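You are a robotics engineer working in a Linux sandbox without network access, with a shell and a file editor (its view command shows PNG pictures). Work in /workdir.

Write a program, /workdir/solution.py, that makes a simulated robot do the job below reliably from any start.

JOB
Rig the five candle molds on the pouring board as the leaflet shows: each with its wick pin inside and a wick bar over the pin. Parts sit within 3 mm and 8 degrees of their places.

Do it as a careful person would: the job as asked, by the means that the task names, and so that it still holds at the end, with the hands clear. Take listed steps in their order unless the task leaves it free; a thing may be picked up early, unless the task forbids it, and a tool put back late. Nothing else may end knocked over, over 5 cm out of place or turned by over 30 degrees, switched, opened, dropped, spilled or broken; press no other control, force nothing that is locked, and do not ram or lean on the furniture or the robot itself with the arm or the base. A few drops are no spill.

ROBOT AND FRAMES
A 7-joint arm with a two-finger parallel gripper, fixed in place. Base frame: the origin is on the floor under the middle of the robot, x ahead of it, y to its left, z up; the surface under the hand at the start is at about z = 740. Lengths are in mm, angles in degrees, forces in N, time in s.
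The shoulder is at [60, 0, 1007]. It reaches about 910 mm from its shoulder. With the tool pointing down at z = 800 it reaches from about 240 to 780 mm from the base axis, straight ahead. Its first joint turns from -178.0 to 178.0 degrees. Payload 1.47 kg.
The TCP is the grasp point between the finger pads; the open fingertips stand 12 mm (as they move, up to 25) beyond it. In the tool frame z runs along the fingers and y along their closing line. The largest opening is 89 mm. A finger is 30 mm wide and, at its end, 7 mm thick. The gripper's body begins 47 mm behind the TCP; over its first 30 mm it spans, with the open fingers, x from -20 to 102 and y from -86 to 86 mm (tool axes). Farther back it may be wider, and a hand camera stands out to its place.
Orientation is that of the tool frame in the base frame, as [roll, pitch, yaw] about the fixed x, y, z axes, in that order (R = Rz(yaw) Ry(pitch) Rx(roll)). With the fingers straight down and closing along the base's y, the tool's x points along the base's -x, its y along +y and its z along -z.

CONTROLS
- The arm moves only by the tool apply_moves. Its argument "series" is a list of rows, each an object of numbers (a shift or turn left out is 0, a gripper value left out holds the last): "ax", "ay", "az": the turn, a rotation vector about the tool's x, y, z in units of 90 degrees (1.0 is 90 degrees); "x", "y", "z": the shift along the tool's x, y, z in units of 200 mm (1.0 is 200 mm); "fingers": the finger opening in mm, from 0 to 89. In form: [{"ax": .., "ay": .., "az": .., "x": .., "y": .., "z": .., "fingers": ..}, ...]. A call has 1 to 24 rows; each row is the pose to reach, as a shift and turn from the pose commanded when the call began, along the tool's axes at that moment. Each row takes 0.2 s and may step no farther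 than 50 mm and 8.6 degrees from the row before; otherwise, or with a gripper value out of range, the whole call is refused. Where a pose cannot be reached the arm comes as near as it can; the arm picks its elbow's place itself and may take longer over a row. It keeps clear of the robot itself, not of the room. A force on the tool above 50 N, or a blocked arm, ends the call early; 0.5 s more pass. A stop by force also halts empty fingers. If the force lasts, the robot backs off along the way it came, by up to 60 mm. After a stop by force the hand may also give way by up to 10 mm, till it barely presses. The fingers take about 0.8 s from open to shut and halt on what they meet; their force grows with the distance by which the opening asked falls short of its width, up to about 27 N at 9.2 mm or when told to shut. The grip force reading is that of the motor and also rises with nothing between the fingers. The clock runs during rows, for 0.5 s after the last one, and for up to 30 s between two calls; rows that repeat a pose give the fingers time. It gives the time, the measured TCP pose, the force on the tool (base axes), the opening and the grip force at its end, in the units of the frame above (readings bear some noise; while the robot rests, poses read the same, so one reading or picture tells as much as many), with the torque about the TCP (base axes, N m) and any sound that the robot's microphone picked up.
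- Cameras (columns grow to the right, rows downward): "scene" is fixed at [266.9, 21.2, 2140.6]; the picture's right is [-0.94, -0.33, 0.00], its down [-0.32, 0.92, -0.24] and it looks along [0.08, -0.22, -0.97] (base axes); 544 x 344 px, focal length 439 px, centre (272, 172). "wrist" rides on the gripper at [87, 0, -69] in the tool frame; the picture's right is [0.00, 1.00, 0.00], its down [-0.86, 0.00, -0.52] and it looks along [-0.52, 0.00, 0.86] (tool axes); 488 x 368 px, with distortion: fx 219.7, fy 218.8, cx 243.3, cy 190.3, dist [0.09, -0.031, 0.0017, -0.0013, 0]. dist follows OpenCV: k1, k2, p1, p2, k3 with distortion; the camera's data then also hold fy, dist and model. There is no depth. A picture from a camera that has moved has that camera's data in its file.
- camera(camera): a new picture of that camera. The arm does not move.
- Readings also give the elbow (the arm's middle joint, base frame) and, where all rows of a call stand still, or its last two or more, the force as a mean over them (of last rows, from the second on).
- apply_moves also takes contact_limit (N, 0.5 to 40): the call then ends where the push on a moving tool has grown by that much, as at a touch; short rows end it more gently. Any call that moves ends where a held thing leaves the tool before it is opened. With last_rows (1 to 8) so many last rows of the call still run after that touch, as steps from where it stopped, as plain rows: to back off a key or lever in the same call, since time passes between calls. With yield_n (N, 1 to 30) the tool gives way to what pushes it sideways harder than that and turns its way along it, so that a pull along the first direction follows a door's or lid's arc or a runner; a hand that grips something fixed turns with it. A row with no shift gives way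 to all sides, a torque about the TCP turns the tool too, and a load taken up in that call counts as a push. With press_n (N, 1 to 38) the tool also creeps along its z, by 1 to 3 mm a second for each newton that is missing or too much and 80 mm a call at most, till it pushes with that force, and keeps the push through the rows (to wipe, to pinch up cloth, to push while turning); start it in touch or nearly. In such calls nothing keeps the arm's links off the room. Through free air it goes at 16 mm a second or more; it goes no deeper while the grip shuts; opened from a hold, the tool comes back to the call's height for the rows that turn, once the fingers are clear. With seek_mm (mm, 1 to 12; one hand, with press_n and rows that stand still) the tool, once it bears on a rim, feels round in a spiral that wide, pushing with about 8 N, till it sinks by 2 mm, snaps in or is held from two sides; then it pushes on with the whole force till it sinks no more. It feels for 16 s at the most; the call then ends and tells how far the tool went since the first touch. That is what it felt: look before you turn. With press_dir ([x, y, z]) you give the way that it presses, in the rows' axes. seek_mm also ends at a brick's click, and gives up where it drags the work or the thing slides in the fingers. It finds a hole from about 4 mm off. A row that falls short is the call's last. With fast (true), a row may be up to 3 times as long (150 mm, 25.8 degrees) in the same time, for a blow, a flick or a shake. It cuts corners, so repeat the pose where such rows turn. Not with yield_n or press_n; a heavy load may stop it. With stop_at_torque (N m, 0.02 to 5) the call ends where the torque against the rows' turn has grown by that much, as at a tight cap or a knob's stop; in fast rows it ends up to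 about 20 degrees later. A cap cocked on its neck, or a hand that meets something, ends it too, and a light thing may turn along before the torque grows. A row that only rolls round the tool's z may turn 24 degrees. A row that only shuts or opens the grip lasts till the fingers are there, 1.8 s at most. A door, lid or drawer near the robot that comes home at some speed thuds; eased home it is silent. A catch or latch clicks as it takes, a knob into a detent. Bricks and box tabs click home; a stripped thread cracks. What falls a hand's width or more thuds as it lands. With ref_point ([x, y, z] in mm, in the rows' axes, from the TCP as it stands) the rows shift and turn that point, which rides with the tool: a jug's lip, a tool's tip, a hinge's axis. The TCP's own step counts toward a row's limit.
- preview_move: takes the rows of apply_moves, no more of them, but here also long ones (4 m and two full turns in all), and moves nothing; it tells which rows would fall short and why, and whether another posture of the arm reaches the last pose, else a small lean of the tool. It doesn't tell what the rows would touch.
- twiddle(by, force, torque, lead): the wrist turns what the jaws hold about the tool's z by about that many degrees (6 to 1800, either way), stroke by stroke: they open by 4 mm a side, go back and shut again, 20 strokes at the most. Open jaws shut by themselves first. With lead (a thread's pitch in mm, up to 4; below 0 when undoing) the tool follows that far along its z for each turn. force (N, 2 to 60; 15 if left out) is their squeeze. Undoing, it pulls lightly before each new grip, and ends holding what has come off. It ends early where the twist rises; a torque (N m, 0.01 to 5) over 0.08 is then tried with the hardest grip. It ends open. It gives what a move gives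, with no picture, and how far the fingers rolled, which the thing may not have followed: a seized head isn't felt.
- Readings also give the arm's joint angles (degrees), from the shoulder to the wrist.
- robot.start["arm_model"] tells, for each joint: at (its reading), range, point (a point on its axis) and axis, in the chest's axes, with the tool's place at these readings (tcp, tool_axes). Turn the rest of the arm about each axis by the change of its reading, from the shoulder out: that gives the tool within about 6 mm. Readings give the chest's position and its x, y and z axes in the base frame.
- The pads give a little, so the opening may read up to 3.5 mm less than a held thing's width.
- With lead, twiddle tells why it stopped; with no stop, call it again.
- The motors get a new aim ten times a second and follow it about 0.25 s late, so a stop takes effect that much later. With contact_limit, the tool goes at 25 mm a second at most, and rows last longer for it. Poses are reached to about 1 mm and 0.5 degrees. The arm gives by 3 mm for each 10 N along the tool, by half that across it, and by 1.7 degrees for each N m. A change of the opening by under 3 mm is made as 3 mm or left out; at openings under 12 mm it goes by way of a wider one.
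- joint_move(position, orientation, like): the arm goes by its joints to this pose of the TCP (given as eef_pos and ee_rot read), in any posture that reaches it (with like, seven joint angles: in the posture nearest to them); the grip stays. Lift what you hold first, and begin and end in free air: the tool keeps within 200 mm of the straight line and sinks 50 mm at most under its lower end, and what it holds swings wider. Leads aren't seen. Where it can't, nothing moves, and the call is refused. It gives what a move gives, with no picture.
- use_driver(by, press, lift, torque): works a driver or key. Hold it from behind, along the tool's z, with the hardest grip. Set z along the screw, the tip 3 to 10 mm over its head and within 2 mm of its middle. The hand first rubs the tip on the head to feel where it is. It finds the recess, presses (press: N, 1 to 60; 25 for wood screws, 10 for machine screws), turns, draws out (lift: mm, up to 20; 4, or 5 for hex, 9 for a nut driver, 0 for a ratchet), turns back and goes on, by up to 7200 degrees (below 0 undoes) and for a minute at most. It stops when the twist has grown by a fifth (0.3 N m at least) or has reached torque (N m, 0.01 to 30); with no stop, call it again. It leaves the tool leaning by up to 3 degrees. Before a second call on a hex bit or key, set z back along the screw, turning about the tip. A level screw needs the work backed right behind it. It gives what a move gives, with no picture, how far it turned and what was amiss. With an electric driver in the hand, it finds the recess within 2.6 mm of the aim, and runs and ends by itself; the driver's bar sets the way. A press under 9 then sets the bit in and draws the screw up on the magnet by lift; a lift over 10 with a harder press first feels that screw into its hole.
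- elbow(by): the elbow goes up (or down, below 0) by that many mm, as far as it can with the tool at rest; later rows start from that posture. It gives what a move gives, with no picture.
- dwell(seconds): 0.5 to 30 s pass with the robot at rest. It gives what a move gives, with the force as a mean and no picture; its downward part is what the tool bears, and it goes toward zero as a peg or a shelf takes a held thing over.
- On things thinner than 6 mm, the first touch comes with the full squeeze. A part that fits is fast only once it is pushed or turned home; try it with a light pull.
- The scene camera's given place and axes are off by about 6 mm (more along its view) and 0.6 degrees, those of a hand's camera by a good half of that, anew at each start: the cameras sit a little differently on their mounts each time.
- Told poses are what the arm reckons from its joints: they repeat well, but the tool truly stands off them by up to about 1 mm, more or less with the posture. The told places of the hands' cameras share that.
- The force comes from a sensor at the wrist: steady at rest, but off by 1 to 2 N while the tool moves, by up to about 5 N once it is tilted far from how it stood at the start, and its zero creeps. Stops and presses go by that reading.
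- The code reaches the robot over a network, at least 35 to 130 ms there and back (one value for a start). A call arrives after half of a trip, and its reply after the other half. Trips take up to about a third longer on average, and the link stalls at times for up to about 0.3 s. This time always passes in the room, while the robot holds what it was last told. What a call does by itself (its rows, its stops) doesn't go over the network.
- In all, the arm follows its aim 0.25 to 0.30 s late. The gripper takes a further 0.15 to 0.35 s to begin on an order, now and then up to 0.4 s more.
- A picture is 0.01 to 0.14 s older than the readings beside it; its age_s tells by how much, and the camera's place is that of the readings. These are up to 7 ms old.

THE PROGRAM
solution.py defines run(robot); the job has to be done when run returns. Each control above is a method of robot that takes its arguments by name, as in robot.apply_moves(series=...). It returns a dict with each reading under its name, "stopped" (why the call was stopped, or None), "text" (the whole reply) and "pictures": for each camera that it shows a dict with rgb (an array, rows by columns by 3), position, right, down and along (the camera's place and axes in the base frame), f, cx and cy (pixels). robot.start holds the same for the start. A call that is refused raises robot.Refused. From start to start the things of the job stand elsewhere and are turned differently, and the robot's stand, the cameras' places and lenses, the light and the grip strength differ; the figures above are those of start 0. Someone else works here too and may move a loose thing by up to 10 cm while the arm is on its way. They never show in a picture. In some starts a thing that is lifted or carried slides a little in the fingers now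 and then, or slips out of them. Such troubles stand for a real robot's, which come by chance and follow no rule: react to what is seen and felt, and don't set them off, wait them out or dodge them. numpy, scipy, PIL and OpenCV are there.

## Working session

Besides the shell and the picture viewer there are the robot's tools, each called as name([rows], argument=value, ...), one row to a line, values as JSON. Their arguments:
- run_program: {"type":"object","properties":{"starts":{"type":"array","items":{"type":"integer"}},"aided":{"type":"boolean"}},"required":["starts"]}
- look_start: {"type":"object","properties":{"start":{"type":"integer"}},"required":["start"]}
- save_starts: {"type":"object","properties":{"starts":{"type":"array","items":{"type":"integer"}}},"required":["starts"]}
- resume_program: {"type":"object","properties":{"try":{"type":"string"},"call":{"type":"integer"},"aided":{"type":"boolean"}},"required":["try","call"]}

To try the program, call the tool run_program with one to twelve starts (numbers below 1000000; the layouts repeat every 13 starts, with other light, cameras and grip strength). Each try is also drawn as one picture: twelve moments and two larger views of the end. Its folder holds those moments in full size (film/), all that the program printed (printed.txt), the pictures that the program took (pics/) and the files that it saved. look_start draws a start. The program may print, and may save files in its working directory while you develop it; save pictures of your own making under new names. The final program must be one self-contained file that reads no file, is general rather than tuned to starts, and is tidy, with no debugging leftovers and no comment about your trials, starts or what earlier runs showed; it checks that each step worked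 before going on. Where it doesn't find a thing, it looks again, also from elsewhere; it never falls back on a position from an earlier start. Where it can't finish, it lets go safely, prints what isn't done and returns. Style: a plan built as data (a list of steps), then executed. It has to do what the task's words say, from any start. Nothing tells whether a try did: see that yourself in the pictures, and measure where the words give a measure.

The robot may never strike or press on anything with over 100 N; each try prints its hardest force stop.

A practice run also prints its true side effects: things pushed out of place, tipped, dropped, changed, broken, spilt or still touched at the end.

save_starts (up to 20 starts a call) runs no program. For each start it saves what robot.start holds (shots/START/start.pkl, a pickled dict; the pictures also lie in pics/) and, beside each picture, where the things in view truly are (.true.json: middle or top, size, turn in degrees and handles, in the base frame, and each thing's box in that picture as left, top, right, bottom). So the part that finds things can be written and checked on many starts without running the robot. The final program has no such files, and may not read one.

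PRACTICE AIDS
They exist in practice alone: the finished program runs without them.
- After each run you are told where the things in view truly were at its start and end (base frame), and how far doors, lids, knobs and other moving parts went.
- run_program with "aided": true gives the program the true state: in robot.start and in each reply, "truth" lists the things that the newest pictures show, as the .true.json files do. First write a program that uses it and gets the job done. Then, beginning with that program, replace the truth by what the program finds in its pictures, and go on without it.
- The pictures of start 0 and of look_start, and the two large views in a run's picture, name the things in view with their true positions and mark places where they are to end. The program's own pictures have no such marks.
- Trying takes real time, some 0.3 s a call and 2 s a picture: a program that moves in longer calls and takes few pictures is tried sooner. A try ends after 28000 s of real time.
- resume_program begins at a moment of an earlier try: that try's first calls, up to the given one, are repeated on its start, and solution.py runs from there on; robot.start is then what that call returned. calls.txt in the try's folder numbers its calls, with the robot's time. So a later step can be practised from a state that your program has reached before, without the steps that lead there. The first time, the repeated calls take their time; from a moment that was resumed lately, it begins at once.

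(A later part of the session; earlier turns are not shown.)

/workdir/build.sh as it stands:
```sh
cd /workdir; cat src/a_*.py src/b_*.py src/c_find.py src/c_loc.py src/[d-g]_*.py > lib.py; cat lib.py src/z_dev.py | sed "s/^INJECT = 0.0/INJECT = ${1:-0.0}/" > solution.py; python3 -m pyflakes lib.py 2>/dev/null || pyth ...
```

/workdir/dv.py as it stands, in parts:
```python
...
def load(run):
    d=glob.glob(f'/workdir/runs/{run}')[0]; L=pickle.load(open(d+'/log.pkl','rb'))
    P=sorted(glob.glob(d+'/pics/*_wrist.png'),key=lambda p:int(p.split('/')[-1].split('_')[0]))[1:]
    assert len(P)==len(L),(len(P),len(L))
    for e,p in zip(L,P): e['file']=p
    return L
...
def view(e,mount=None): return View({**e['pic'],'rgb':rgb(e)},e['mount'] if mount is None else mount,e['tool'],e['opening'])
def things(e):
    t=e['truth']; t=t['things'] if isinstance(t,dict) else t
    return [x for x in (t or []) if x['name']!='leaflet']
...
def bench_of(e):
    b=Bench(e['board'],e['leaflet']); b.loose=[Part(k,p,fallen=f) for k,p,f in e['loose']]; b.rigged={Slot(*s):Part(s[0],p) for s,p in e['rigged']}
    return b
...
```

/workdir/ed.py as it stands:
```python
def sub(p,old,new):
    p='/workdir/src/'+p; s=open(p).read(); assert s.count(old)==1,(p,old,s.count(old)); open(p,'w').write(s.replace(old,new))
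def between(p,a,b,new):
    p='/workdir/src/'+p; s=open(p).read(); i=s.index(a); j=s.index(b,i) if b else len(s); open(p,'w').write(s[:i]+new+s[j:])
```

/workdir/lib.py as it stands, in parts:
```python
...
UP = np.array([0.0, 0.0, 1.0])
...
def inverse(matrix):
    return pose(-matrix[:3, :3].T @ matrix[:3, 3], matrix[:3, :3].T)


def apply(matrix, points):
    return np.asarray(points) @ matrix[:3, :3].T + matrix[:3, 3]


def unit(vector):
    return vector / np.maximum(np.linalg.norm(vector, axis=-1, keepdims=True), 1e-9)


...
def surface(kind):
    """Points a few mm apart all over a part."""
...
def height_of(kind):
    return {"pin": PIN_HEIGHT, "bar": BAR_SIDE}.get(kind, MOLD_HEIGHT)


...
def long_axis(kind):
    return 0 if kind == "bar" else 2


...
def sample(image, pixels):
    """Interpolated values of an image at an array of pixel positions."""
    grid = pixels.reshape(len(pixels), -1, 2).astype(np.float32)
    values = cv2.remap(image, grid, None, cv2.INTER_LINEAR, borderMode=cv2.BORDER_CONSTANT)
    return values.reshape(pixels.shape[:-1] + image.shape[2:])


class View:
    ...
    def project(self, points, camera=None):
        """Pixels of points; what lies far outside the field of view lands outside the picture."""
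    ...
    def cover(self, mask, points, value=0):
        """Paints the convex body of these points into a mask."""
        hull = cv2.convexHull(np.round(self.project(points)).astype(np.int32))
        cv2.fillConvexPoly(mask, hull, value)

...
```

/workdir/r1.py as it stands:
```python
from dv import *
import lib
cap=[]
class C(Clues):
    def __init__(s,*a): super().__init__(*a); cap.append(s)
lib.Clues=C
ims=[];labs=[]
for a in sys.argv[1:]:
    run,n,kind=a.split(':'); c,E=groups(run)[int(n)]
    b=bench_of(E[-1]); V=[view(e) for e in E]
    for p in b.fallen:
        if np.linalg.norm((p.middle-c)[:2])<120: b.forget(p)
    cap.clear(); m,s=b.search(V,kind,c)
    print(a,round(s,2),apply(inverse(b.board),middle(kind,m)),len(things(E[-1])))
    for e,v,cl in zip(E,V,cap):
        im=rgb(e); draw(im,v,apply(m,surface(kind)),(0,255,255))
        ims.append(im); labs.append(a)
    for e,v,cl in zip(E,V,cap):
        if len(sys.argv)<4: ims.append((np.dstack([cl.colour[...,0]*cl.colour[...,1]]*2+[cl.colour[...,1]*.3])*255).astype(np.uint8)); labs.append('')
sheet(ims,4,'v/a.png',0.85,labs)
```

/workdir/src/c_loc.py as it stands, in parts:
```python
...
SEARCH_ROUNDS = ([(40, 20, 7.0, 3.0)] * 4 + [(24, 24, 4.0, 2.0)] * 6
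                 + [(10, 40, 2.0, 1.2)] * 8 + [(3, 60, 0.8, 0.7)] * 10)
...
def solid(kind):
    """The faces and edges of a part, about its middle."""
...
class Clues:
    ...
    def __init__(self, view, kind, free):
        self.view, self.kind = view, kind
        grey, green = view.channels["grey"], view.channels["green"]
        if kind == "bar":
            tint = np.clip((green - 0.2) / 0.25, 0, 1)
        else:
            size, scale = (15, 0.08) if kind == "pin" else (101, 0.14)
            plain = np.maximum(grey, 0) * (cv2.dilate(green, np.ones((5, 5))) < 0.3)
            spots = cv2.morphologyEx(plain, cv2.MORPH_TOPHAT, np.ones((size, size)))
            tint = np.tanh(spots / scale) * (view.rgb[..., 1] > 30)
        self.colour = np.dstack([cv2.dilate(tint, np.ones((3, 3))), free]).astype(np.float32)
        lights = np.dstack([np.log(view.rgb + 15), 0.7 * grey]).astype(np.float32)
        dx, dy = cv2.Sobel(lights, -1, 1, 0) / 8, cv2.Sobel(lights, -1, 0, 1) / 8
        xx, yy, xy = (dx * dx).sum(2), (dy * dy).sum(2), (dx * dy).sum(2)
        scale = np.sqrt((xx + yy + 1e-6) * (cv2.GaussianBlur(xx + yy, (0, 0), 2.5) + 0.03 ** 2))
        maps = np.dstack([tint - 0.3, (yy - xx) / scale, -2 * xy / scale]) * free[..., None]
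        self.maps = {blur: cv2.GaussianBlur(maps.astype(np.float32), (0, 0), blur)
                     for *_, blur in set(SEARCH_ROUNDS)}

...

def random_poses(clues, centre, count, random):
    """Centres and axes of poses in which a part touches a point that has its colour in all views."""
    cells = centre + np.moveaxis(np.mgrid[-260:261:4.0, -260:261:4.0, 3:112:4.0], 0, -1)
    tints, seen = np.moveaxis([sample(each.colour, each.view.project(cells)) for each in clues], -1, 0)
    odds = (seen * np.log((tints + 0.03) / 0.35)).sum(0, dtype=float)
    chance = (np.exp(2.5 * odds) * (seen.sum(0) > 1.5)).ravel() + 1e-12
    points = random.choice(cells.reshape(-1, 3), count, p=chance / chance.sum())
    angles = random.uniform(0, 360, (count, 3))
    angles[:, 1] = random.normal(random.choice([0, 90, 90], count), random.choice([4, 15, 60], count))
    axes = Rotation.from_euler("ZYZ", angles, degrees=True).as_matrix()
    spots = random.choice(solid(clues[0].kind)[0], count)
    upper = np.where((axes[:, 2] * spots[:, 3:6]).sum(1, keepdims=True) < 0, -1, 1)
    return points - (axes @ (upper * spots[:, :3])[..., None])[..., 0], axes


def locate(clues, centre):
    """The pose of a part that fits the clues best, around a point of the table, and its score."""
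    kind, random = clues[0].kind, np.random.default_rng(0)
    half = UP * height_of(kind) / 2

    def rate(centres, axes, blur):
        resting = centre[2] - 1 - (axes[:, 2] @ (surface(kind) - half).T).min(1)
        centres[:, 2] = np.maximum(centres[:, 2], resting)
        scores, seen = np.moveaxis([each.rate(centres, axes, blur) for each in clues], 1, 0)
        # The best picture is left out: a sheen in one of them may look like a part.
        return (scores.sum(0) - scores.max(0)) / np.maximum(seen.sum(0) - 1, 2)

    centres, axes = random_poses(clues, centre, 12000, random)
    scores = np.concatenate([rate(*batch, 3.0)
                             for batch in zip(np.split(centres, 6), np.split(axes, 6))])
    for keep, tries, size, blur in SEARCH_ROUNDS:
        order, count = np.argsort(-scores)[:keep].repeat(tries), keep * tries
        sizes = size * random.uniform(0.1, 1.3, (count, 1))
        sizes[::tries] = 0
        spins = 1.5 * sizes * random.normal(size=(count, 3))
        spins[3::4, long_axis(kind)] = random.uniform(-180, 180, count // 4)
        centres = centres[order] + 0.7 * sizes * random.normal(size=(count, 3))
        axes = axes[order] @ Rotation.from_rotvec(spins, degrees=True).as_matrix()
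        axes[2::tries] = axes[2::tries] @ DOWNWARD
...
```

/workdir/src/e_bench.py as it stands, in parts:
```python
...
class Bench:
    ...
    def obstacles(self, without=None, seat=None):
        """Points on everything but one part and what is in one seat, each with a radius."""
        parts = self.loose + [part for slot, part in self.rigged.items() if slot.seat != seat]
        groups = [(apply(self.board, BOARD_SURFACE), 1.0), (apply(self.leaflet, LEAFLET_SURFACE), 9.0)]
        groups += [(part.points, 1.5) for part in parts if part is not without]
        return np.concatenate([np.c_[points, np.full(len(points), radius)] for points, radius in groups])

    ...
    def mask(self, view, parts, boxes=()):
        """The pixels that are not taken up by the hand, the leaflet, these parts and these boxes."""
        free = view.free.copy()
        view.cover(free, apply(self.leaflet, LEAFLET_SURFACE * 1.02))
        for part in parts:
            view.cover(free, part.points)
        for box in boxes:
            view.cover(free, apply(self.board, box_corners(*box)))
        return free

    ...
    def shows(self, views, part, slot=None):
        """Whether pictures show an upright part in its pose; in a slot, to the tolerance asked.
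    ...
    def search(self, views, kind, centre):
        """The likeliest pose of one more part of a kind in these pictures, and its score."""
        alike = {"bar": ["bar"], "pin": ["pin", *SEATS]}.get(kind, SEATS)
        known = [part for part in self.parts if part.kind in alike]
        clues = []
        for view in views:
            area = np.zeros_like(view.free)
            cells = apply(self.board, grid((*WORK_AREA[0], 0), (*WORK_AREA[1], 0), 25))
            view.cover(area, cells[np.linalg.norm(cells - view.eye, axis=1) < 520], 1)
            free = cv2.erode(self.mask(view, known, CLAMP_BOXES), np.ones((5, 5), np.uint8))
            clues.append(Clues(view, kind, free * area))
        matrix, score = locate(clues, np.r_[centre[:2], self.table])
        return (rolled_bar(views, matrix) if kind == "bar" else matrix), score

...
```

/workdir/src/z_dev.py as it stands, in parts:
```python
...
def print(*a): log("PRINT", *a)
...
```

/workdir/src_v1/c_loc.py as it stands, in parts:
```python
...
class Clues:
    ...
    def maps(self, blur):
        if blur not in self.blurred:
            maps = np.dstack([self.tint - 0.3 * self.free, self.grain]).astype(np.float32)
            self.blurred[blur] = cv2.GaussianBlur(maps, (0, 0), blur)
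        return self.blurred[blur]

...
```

```bash
cd /workdir && cat /tmp/bash_jobs.1000/828083614a2c/stdout; python r1.py 017_start113:46:pin 017_start113:54:pin 017_start113:1052:pin 017_start113:768:pin;  python - <<'E'
from dv import *
L=load('017_start113'); 
for n in (46,54,128,700,768,1052):
    e=[e for e in L if e['n']>=n][0]; b=bench_of(e); B=inverse(b.board)
    print(n,[(apply(B,t['centre']).round().tolist(),t.get('tilt')) for t in things(e) if 'pin' in t['name']])
E
```

```text
282
mold near 45 / 57 p5 [0.65 0.82 1.29] lead 10 / 16 null [0.34 0.52 1.96] time 4.1
    017_113:788 v4 d2 e186.2 s0.39 | 017_113:836 v4 d113 e106.2 s1.96 | 017_114:286 v4 d96 e8.2 s1.86 | 017_115:523 v4 d86 e18.5 s1.57 | 017_116:588 v4 d11 e179.9 s0.52 | 017_116:626 v4 d111 e256.5 s0.29 | 017_116:637 v4 d83 e286.9 s0.34 | 017_116:711 v4 d38 e252.0 s0.53 | 016_103:157 v4 d67 e265.0 s0.33 | 015_10:749 v2 d31 e1.5 s0.73 | 015_10:754 v2 d39 e0.5 s0.67 | 015_10:759 v2 d55 e1.8 s0.65
pin near 69 / 92 p5 [0.55 0.74 1.3 ] lead 5 / 31 null [0.22 0.57 0.9 ] time 4.8
    017_113:54 v4 d38 e1.7 s0.74 | 017_113:73 v4 d100 e39.8 s0.36 | 017_113:768 v4 d25 e0.7 s0.82 | 017_114:83 v4 d114 e51.4 s0.9 | 017_115:191 v4 d61 e259.4 s0.6 | 017_115:238 v4 d3 e265.7 s0.82 | 015_10:164 v4 d64 e4.4 s0.7 | 015_10:543 v2 d1 e259.1 s0.07 | 015_10:557 v2 d86 e1.3 s0.73 | 015_10:565 v2 d1 e6.3 s0.78 | 015_10:570 v2 d51 e0.8 s0.75 | 015_10:704 v2 d98 e1.2 s0.74 | 015_11:80 v4 d42 e51.1 s0.5 | 015_11:107 v4 d81 e56.4 s0.43 | 015_11:130 v4 d91 e1.1 s0.55 | 015_11:238 v4 d1 e61.5 s0.35 | 015_11:536 v4 d76 e54.4 s0.35 | 015_11:545 v4 d39 e51.5 s0.44 | 015_11:584 v4 d32 e49.7 s0.44 | 015_11:604 v4 d47 e48.8 s0.3 | 015_11:637 v4 d26 e65.8 s0.32 | 015_13:801 v2 d66 e69.2 s0.13 | 015_13:1071 v4 d61 e68.8 s0.51
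bar near 33 / 34 p5 [0.88 1.76 2.16] lead 2 / 2 null [0.12 0.18 0.2 ] time 1.6
    016_105:405 v4 d113 e6.2 s1.98
017_start113:46:pin 0.58 [-105.64  130.53   43.86] 15
017_start113:54:pin 0.74 [-121.66  135.12    9.26] 15
017_start113:1052:pin 0.59 [-92.71 117.92  45.61] 0
017_start113:768:pin 0.82 [-64.   -15.7   34.33] 15
46 [([-363.0, -113.0, 44.0], 0), ([-137.0, 138.0, 44.0], 0), ([-437.0, 124.0, 44.0], 0), ([-276.0, -63.0, 44.0], 0), ([-123.0, 134.0, 8.0], 97)]
54 [([-363.0, -113.0, 44.0], 0), ([-137.0, 138.0, 44.0], 0), ([-437.0, 124.0, 44.0], 0), ([-276.0, -63.0, 44.0], 0), ([-123.0, 134.0, 8.0], 97)]
128 [([-363.0, -113.0, 44.0], 0), ([-137.0, 138.0, 44.0], 0), ([-437.0, 124.0, 44.0], 0), ([-276.0, -63.0, 44.0], 0), ([-123.0, 134.0, 8.0], 97)]
700 [([80.0, -1.0, 65.0], 0), ([-80.0, -1.0, 65.0], 0), ([-160.0, -1.0, 65.0], 0), ([-0.0, -1.0, 65.0], 0), ([-66.0, -6.0, 38.0], 97)]
768 [([80.0, -1.0, 65.0], 0), ([-80.0, -1.0, 65.0], 0), ([-160.0, -1.0, 65.0], 0), ([-0.0, -1.0, 65.0], 0), ([-64.0, -16.0, 34.0], 91)]
1052 []
```

View /workdir/v/a.png

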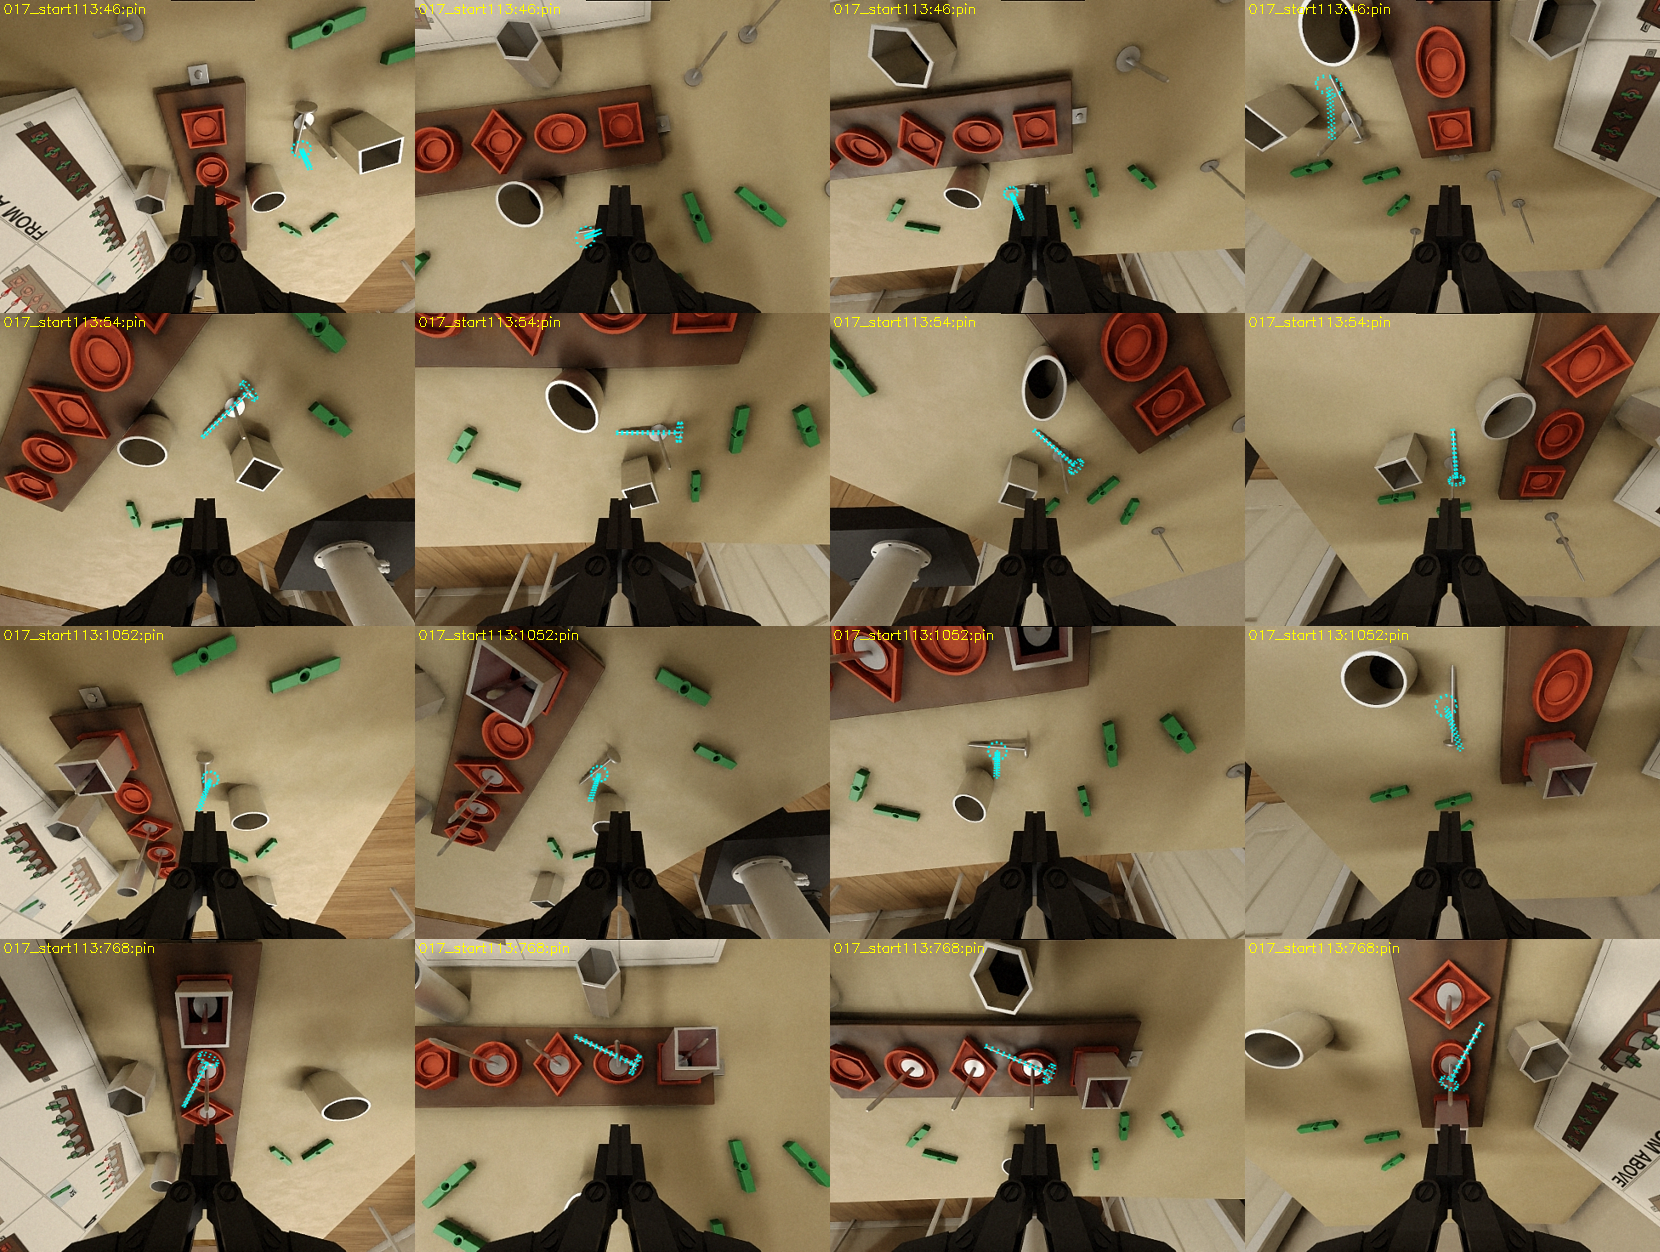

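```bash
cd /workdir && mkdir -p old/s1 && cp src/*.py old/s1/ && python - <<'E'
from ed import *
between('c_loc.py','        maps = np.dstack([tint - 0.3,','def random_poses','''        maps = np.dstack([tint - 0.3, (yy - xx) / scale, -2 * xy / scale, free]) * free[..., None]
        self.maps = {blur: cv2.GaussianBlur(maps.astype(np.float32), (0, 0), blur)
                     for *_, blur in set(SEARCH_ROUNDS)}

    def rate(self, centres, axes, blur):
        """How well each of many poses fits the colour and the edges, and how much of it shows."""
        (faces, edges), maps = solid(self.kind), self.maps[blur]

        def pixels(points):
            return self.view.project(centres[:, None] + points @ axes.transpose(0, 2, 1))

        sight = unit((self.view.eye - centres)[:, None] @ axes)[:, 0]
        facing = sight @ faces[:, 3:6].T
        area = np.maximum(facing, 0) * faces[:, 6] / faces[:, 6].sum() * 4
        if self.kind != "bar":
            # Bare metal is grey only where it mirrors the ceiling.
            skyward = (2 * facing * (axes[:, 2] @ faces[:, 3:6].T)
                       - (sight * axes[:, 2]).sum(1, keepdims=True))
            area *= 2 * np.clip(2 * skyward, 0, 1)
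        colour = (area * sample(maps, pixels(faces[:, :3]))[..., 0]).sum(1)
        one, other = sight @ edges[:, 6:9].T > 0, sight @ edges[:, 9:12].T > 0
        length = np.where(edges[:, 13] > 0, one ^ other, one | other) * edges[:, 12]
        length /= length.sum(1, keepdims=True)
        here = pixels(edges[:, :3])
        x, y = np.moveaxis(unit(pixels(edges[:, :3] + edges[:, 3:6]) - here), -1, 0)
        grain = sample(maps, here)
        sharp = grain[..., 1] * (x * x - y * y) + grain[..., 2] * 2 * x * y
        return colour + 1.5 * (length * sharp).sum(1), (length * grain[..., 3]).sum(1)


class Relief:
    """How high the things around a point of the table reach."""

    def __init__(self, points, centre):
        self.origin, self.heights = centre - [360, 360, 0], np.zeros((241, 241), np.float32)
        x, y, z = (points - self.origin).T
        np.maximum.at(self.heights, (self.cells(y), self.cells(x)), z)
        self.heights = cv2.dilate(self.heights, np.ones((3, 3)))

    def cells(self, lengths):
        return np.clip(np.round(lengths / 3).astype(int), 0, 240)

    def hovering(self, kind, centres, axes):
        """For many poses, how far the part would still sink or tip before it rests."""
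        points = surface(kind) - UP * height_of(kind) / 2
        x, y, z = np.moveaxis(centres[:, None] + points @ axes.transpose(0, 2, 1) - self.origin, -1, 0)
        gaps = z - self.heights[self.cells(y), self.cells(x)]
        end = points[:, long_axis(kind)] > (-25 if kind == "pin" else 0)
        low, high = np.sort([gaps[:, end].min(1), gaps[:, ~end].min(1)], axis=0)
        return np.where(abs(axes[:, 2, long_axis(kind)]) > 0.99, low, high)


''')
between('c_loc.py','def locate(clues, centre):','    for keep, tries, size, blur in','''def locate(clues, centre, obstacles):
    """The pose of a part that fits the clues best, around a point of the table, and its score."""
    kind, random = clues[0].kind, np.random.default_rng(0)
    half, relief = UP * height_of(kind) / 2, Relief(obstacles, centre)

    def rate(centres, axes, blur):
        resting = centre[2] - 1 - (axes[:, 2] @ (surface(kind) - half).T).min(1)
        centres[:, 2] = np.maximum(centres[:, 2], resting)
        scores, shares = np.moveaxis([each.rate(centres, axes, blur) for each in clues], 1, 0)
        # The best picture is left out: a sheen in one of them may look like a part.
        rest = np.arange(len(clues))[:, None] != scores.argmax(0)
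        hovering = np.clip((relief.hovering(kind, centres, axes) - 1.5 * blur - 2) / 12, 0, 1)
        return (scores * rest).sum(0) / np.maximum((shares * rest).sum(0), 1.8) * (1 - 0.4 * hovering)

    centres, axes = random_poses(clues, centre, 12000, random)
    scores = np.concatenate([rate(*batch, 3.0)
                             for batch in zip(np.split(centres, 12), np.split(axes, 12))])
''')
sub('c_loc.py','''    angles[:, 1] = random.normal(random.choice([0, 90, 90], count), random.choice([4, 15, 60], count))''','''    lying = 97 if clues[0].kind == "pin" else 90
    angles[:, 1] = random.normal(random.choice([0, lying, lying], count), random.choice([3, 12, 50], count))''')
sub('e_bench.py','locate(clues, np.r_[centre[:2], self.table])','locate(clues, np.r_[centre[:2], self.table], self.obstacles()[:, :3])')
sub('e_bench.py','''            view.cover(free, part.points)
''','''            # A pin is not convex: its disc and its shaft are painted one by one.
            for points in np.split(part.points, [24] if part.kind == "pin" else []):
                view.cover(free, points)
''')
E
sh build.sh; time timeout 575 python r5.py pin
```

```text
pin near 85 / 92 p5 [0.77 0.9  1.28] lead 21 / 31 null [0.48 0.64 0.74] time 6.3
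    017_115:321 v4 d26 e11.0 s1.4 | 015_10:543 v2 d1 e1.4 s0.77 | 015_10:557 v2 d86 e0.6 s0.81 | 015_10:570 v2 d51 e2.3 s0.84 | 015_10:704 v2 d98 e1.2 s0.82 | 015_13:801 v2 d66 e107.3 s0.37 | 015_13:1071 v4 d61 e150.5 s0.52
real	8m37.873s
user	16m32.424s
sys	0m20.764s
```

```bash
cd /workdir; wc -l src/*.py lib.py solution.py; cat build.sh; cat r5.py
```

```text
   203 src/a_geom.py
   206 src/b_view.py
   178 src/c_find.py
   193 src/c_loc.py
   149 src/d_arm.py
   218 src/e_bench.py
   278 src/f_plan.py
   364 src/g_job.py
    37 src/x_drop.py
    15 src/x_sing.py
    22 src/x_survey.py
    19 src/x_wind.py
    77 src/z_dev.py
  1789 lib.py
  1866 solution.py
  5614 total
cd /workdir; cat src/a_*.py src/b_*.py src/c_find.py src/c_loc.py src/[d-g]_*.py > lib.py; cat lib.py src/z_dev.py | sed "s/^INJECT = 0.0/INJECT = ${1:-0.0}/" > solution.py; python3 -m pyflakes lib.py 2>/dev/null || python3 -c "import solution"
# cached set of logged searches with truth; evaluation summary
from dv import *
import time,os
from multiprocessing import Pool
def collect(run):
    try: G=groups(run)
    except: return []
    out=[]; seen=set(); nulls=0
    for n,(c,E) in G.items():
        if not things(E[-1]) or len(E)<2: continue
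        b=bench_of(E[-1])
        for p in b.fallen:
            if np.linalg.norm((p.middle-c)[:2])<120: b.forget(p)
        T={tuple(t['centre']):t for e in E for t in things(e)}
        for k in sorted(set(b.missing)):
            un=[np.array(t['centre']) for t in T.values() if kind_of(t['name'])==k and not any(p.kind==k and np.linalg.norm(p.middle-t['centre'])<12 for p in b.parts)]
            d=min([np.linalg.norm((u-c)[:2]) for u in un],default=999)
            key=(k,tuple(np.round(c/60)),tuple(np.round(un[0]/10)) if un else 0)
            if key in seen: continue
            seen.add(key)
            if d>240:
                nulls+=1
                if nulls>6: continue
            out.append((run,n,k,c,[{a:b for a,b in e.items() if a!='truth'} for e in E],un,d))
    return out
def one(a):
    run,n,k,c,E,un,d=a
    b=bench_of(E[-1]); V=[view(e) for e in E]
    for p in b.fallen:
        if np.linalg.norm((p.middle-c)[:2])<120: b.forget(p)
    t0=time.time(); m,s=b.search(V,k,c); dt=time.time()-t0
    err=min([np.linalg.norm(u-middle(k,m)) for u in un],default=999)
    return (run,n,k,len(V),round(d),round(err,1),round(s,2),round(dt,1))
if __name__=='__main__':
  with Pool(2) as P:
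    if sys.argv[1]=='build': A=sum(P.map(collect,runs_of(sys.argv[2:]),1),[]); pickle.dump(A,open('v/r5a.pkl','wb')); print(len(A)); sys.exit()
    A=[a for a in pickle.load(open('v/r5a.pkl','rb')) if ('mold' if a[2] in SEATS else a[2]) in sys.argv[1].split(',')]
    R=P.map(one,A,2)
  pickle.dump(R,open('v/r5.pkl','wb'))
  for name in sys.argv[1].split(','):
    S=[x for x in R if ('mold' if x[2] in SEATS else x[2])==name]
    near=[x for x in S if x[4]<120]; mid=[x for x in S if 120<=x[4]<240]; null=[x[6] for x in S if x[5]>30]
    print(name,'near',sum(x[5]<6 and x[6]>.85 for x in near),'/',len(near),'p5',np.percentile([x[6] for x in near if x[5]<6],[0,5,25]).round(2),'lead',sum(x[5]<30 and x[6]>.45 for x in mid),'/',len(mid),'null',np.percentile(null,[50,90,100]).round(2),'time',np.mean([x[7] for x in S]).round(1))
    print('   ',' | '.join(f'{x[0][:3]}_{x[0][9:]}:{x[1]} v{x[3]} d{x[4]} e{x[5]} s{x[6]}' for x in near if not(x[5]<6 and x[6]>.85))[:1500])
```

```bash
cd /workdir; cat src/c_loc.py
```

```text
def hole_shows(view, matrix):
    """Whether the upper face of a bar in this pose has the hole in it."""
    green = view.rgb[..., 1] - view.rgb[..., 0]
    flanks = np.r_[grid((-27, 0, 0), (-12, 0, 0), 3), grid((12, 0, 0), (27, 0, 0), 3)]
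    hole, flank = (sample(green, view.project(apply(matrix, points + UP * BAR_SIDE))[None])
                   for points in (disc_points(0, 2.3), flanks))
    return np.percentile(hole, 30) < 0.75 * np.median(flank)


# ------------------------------------------------------------------------------------------------
# Finding a part that has fallen, however it lies
# ------------------------------------------------------------------------------------------------

# Rounds of the search: poses kept, variations of each, their size in mm, blur in pixels.
SEARCH_ROUNDS = ([(40, 20, 7.0, 3.0)] * 4 + [(24, 24, 4.0, 2.0)] * 6
                 + [(10, 40, 2.0, 1.2)] * 8 + [(3, 60, 0.8, 0.7)] * 10)


def prism(points, bottom, top, smooth=False, hollow=False):
    """Samples of the faces and of the edges of a prism over a convex outline.

    A row of faces holds point, normal and area. A row of edges holds point, direction, the normals
    of the two faces that meet there, length, and whether the edge shows only as an outline.
    """
    faces, edges = [], []
    sides = np.roll(points, -1, axis=0) - points
    normals = np.cross(unit(sides), UP)
    count = int((top - bottom) / 13) + 1
    rise = (top - bottom) / count
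    for corner, side, normal, before in zip(points, sides, normals, np.roll(normals, 1, axis=0)):
        pieces = int(np.linalg.norm(side) / 13) + 1
        length = np.linalg.norm(side) / pieces
        feet = corner + np.outer(np.arange(pieces) + 0.5, side) / pieces
        for z in bottom + rise * (np.arange(count) + 0.5):
            edges.append([*corner + UP * z, *UP, *normal, *before, rise, smooth])
            faces += [[*foot + UP * z, *normal, length * rise] for foot in feet]
        for foot, (z, end) in product(feet, ((bottom, -UP), (top, UP))):
            depth = WALL if hollow else 0.7 * foot @ normal
            edges.append([*foot + UP * z, *unit(side), *normal, *end, length, False])
            faces.append([*foot + UP * z - normal * depth / 2, *end, length * depth * (1 + hollow)])
    return np.array(faces), np.array(edges)


@lru_cache(maxsize=None)
def solid(kind):
    """The faces and edges of a part, about its middle."""
    half = height_of(kind) / 2
    if kind == "pin":
        ring = ellipse(1, 1, 12)[0]
        prisms = [prism(ring * DISC_RADIUS, -half, DISC_TOP - half, True),
                  prism(ring * SHAFT_RADIUS, DISC_TOP - half, half - 2, True)]
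    elif kind == "bar":
        corners = np.array([[1, 1, 0], [-1, 1, 0], [-1, -1, 0], [1, -1, 0]])
        prisms = [prism(corners * [BAR_HALF, half, 0], -half, half)]
    elif kind in ELLIPSES:
        prisms = [prism(ellipse(*ELLIPSES[kind], 16)[0], -half, half, True, True)]
    else:
        corners = outline(kind, 0, 2 * len(POLYGONS[kind][1]), 1.0)[0][::2]
        prisms = [prism(corners, -half, half, False, True)]
    return [np.concatenate(rows) for rows in zip(*prisms)]


class Clues:
    """Where the free pixels of a picture show the colour of a kind of part, and sharp edges."""

    def __init__(self, view, kind, free):
        self.view, self.kind = view, kind
        grey, green = view.channels["grey"], view.channels["green"]
        if kind == "bar":
            tint = np.clip((green - 0.2) / 0.25, 0, 1)
        else:
            size, scale = (15, 0.08) if kind == "pin" else (101, 0.14)
            plain = np.maximum(grey, 0) * (cv2.dilate(green, np.ones((5, 5))) < 0.3)
            spots = cv2.morphologyEx(plain, cv2.MORPH_TOPHAT, np.ones((size, size)))
            tint = np.tanh(spots / scale) * (view.rgb[..., 1] > 30)
        self.colour = np.dstack([cv2.dilate(tint, np.ones((3, 3))), free]).astype(np.float32)
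        lights = np.dstack([np.log(view.rgb + 15), 0.7 * grey]).astype(np.float32)
        dx, dy = cv2.Sobel(lights, -1, 1, 0) / 8, cv2.Sobel(lights, -1, 0, 1) / 8
        xx, yy, xy = (dx * dx).sum(2), (dy * dy).sum(2), (dx * dy).sum(2)
        scale = np.sqrt((xx + yy + 1e-6) * (cv2.GaussianBlur(xx + yy, (0, 0), 2.5) + 0.03 ** 2))
        maps = np.dstack([tint - 0.3, (yy - xx) / scale, -2 * xy / scale, free]) * free[..., None]
        self.maps = {blur: cv2.GaussianBlur(maps.astype(np.float32), (0, 0), blur)
                     for *_, blur in set(SEARCH_ROUNDS)}

    def rate(self, centres, axes, blur):
        """How well each of many poses fits the colour and the edges, and how much of it shows."""
        (faces, edges), maps = solid(self.kind), self.maps[blur]

        def pixels(points):
            return self.view.project(centres[:, None] + points @ axes.transpose(0, 2, 1))

        sight = unit((self.view.eye - centres)[:, None] @ axes)[:, 0]
        facing = sight @ faces[:, 3:6].T
        area = np.maximum(facing, 0) * faces[:, 6] / faces[:, 6].sum() * 4
        if self.kind != "bar":
            # Bare metal is grey only where it mirrors the ceiling.
            skyward = (2 * facing * (axes[:, 2] @ faces[:, 3:6].T)
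                       - (sight * axes[:, 2]).sum(1, keepdims=True))
            area *= 2 * np.clip(2 * skyward, 0, 1)
        colour = (area * sample(maps, pixels(faces[:, :3]))[..., 0]).sum(1)
        one, other = sight @ edges[:, 6:9].T > 0, sight @ edges[:, 9:12].T > 0
        length = np.where(edges[:, 13] > 0, one ^ other, one | other) * edges[:, 12]
        length /= length.sum(1, keepdims=True)
        here = pixels(edges[:, :3])
        x, y = np.moveaxis(unit(pixels(edges[:, :3] + edges[:, 3:6]) - here), -1, 0)
        grain = sample(maps, here)
        sharp = grain[..., 1] * (x * x - y * y) + grain[..., 2] * 2 * x * y
        return colour + 1.5 * (length * sharp).sum(1), (length * grain[..., 3]).sum(1)


class Relief:
    """How high the things around a point of the table reach."""

    def __init__(self, points, centre):
        self.origin, self.heights = centre - [360, 360, 0], np.zeros((241, 241), np.float32)
        x, y, z = (points - self.origin).T
        np.maximum.at(self.heights, (self.cells(y), self.cells(x)), z)
        self.heights = cv2.dilate(self.heights, np.ones((3, 3)))

    def cells(self, lengths):
        return np.clip(np.round(lengths / 3).astype(int), 0, 240)

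    def hovering(self, kind, centres, axes):
        """For many poses, how far the part would still sink or tip before it rests."""
        points = surface(kind) - UP * height_of(kind) / 2
        x, y, z = np.moveaxis(centres[:, None] + points @ axes.transpose(0, 2, 1) - self.origin, -1, 0)
        gaps = z - self.heights[self.cells(y), self.cells(x)]
        end = points[:, long_axis(kind)] > (-25 if kind == "pin" else 0)
        low, high = np.sort([gaps[:, end].min(1), gaps[:, ~end].min(1)], axis=0)
        return np.where(abs(axes[:, 2, long_axis(kind)]) > 0.99, low, high)


def random_poses(clues, centre, count, random):
    """Centres and axes of poses in which a part touches a point that has its colour in all views."""
    cells = centre + np.moveaxis(np.mgrid[-260:261:4.0, -260:261:4.0, 3:112:4.0], 0, -1)
    tints, seen = np.moveaxis([sample(each.colour, each.view.project(cells)) for each in clues], -1, 0)
    odds = (seen * np.log((tints + 0.03) / 0.35)).sum(0, dtype=float)
    chance = (np.exp(2.5 * odds) * (seen.sum(0) > 1.5)).ravel() + 1e-12
    points = random.choice(cells.reshape(-1, 3), count, p=chance / chance.sum())
    angles = random.uniform(0, 360, (count, 3))
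    lying = 97 if clues[0].kind == "pin" else 90
    angles[:, 1] = random.normal(random.choice([0, lying, lying], count), random.choice([3, 12, 50], count))
    axes = Rotation.from_euler("ZYZ", angles, degrees=True).as_matrix()
    spots = random.choice(solid(clues[0].kind)[0], count)
    upper = np.where((axes[:, 2] * spots[:, 3:6]).sum(1, keepdims=True) < 0, -1, 1)
    return points - (axes @ (upper * spots[:, :3])[..., None])[..., 0], axes


def locate(clues, centre, obstacles):
    """The pose of a part that fits the clues best, around a point of the table, and its score."""
    kind, random = clues[0].kind, np.random.default_rng(0)
    half, relief = UP * height_of(kind) / 2, Relief(obstacles, centre)

    def rate(centres, axes, blur):
        resting = centre[2] - 1 - (axes[:, 2] @ (surface(kind) - half).T).min(1)
        centres[:, 2] = np.maximum(centres[:, 2], resting)
        scores, shares = np.moveaxis([each.rate(centres, axes, blur) for each in clues], 1, 0)
        # The best picture is left out: a sheen in one of them may look like a part.
        rest = np.arange(len(clues))[:, None] != scores.argmax(0)
        hovering = np.clip((relief.hovering(kind, centres, axes) - 1.5 * blur - 2) / 12, 0, 1)
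        return (scores * rest).sum(0) / np.maximum((shares * rest).sum(0), 1.8) * (1 - 0.4 * hovering)

    centres, axes = random_poses(clues, centre, 12000, random)
    scores = np.concatenate([rate(*batch, 3.0)
                             for batch in zip(np.split(centres, 12), np.split(axes, 12))])
    for keep, tries, size, blur in SEARCH_ROUNDS:
        order, count = np.argsort(-scores)[:keep].repeat(tries), keep * tries
        sizes = size * random.uniform(0.1, 1.3, (count, 1))
        sizes[::tries] = 0
        spins = 1.5 * sizes * random.normal(size=(count, 3))
        spins[3::4, long_axis(kind)] = random.uniform(-180, 180, count // 4)
        centres = centres[order] + 0.7 * sizes * random.normal(size=(count, 3))
        axes = axes[order] @ Rotation.from_rotvec(spins, degrees=True).as_matrix()
        axes[2::tries] = axes[2::tries] @ DOWNWARD
        scores = rate(centres, axes, blur)
        best = scores.reshape(keep, tries).argmax(1) + np.arange(keep) * tries
        centres, axes, scores = centres[best], axes[best], scores[best]
    best = scores.argmax()
    return pose(centres[best] - axes[best] @ half, axes[best]), scores[best]


def rolled_bar(views, matrix):
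    """The pose of a bar, rolled about its length so that the hole is where the pictures show it."""
    axis = pose(UP * BAR_SIDE / 2)
    rolls = [matrix @ axis @ twist_pose([0, 0, 0, roll, 0, 0]) @ inverse(axis)
             for roll in (0, 90, 180, 270)]
    upward, sideways = sorted(rolls, key=lambda rolled: -rolled[2, 2])[:2]
    top = apply(upward, UP * BAR_SIDE)
    holes = [hole_shows(view, upward) for view in views
             if view.sees(top) and angle_between(view.eye - top, upward[:3, 2]) < 45]
    return upward if sum(holes) >= len(holes) / 2 else sideways
```

```bash
cd /workdir; timeout 560 python r5.py mold,bar 2>&1 | tail -8
```

```text
mold near 53 / 57 p5 [0.73 1.02 1.36] lead 13 / 16 null [0.52 0.86 1.97] time 5.2
    017_113:836 v4 d113 e106.0 s1.97 | 015_10:749 v2 d31 e1.6 s0.8 | 015_10:754 v2 d39 e0.5 s0.74 | 015_10:759 v2 d55 e1.7 s0.73
bar near 34 / 34 p5 [0.97 2.06 2.16] lead 2 / 2 null [0.9  0.93 0.94] time 2.1
    
```

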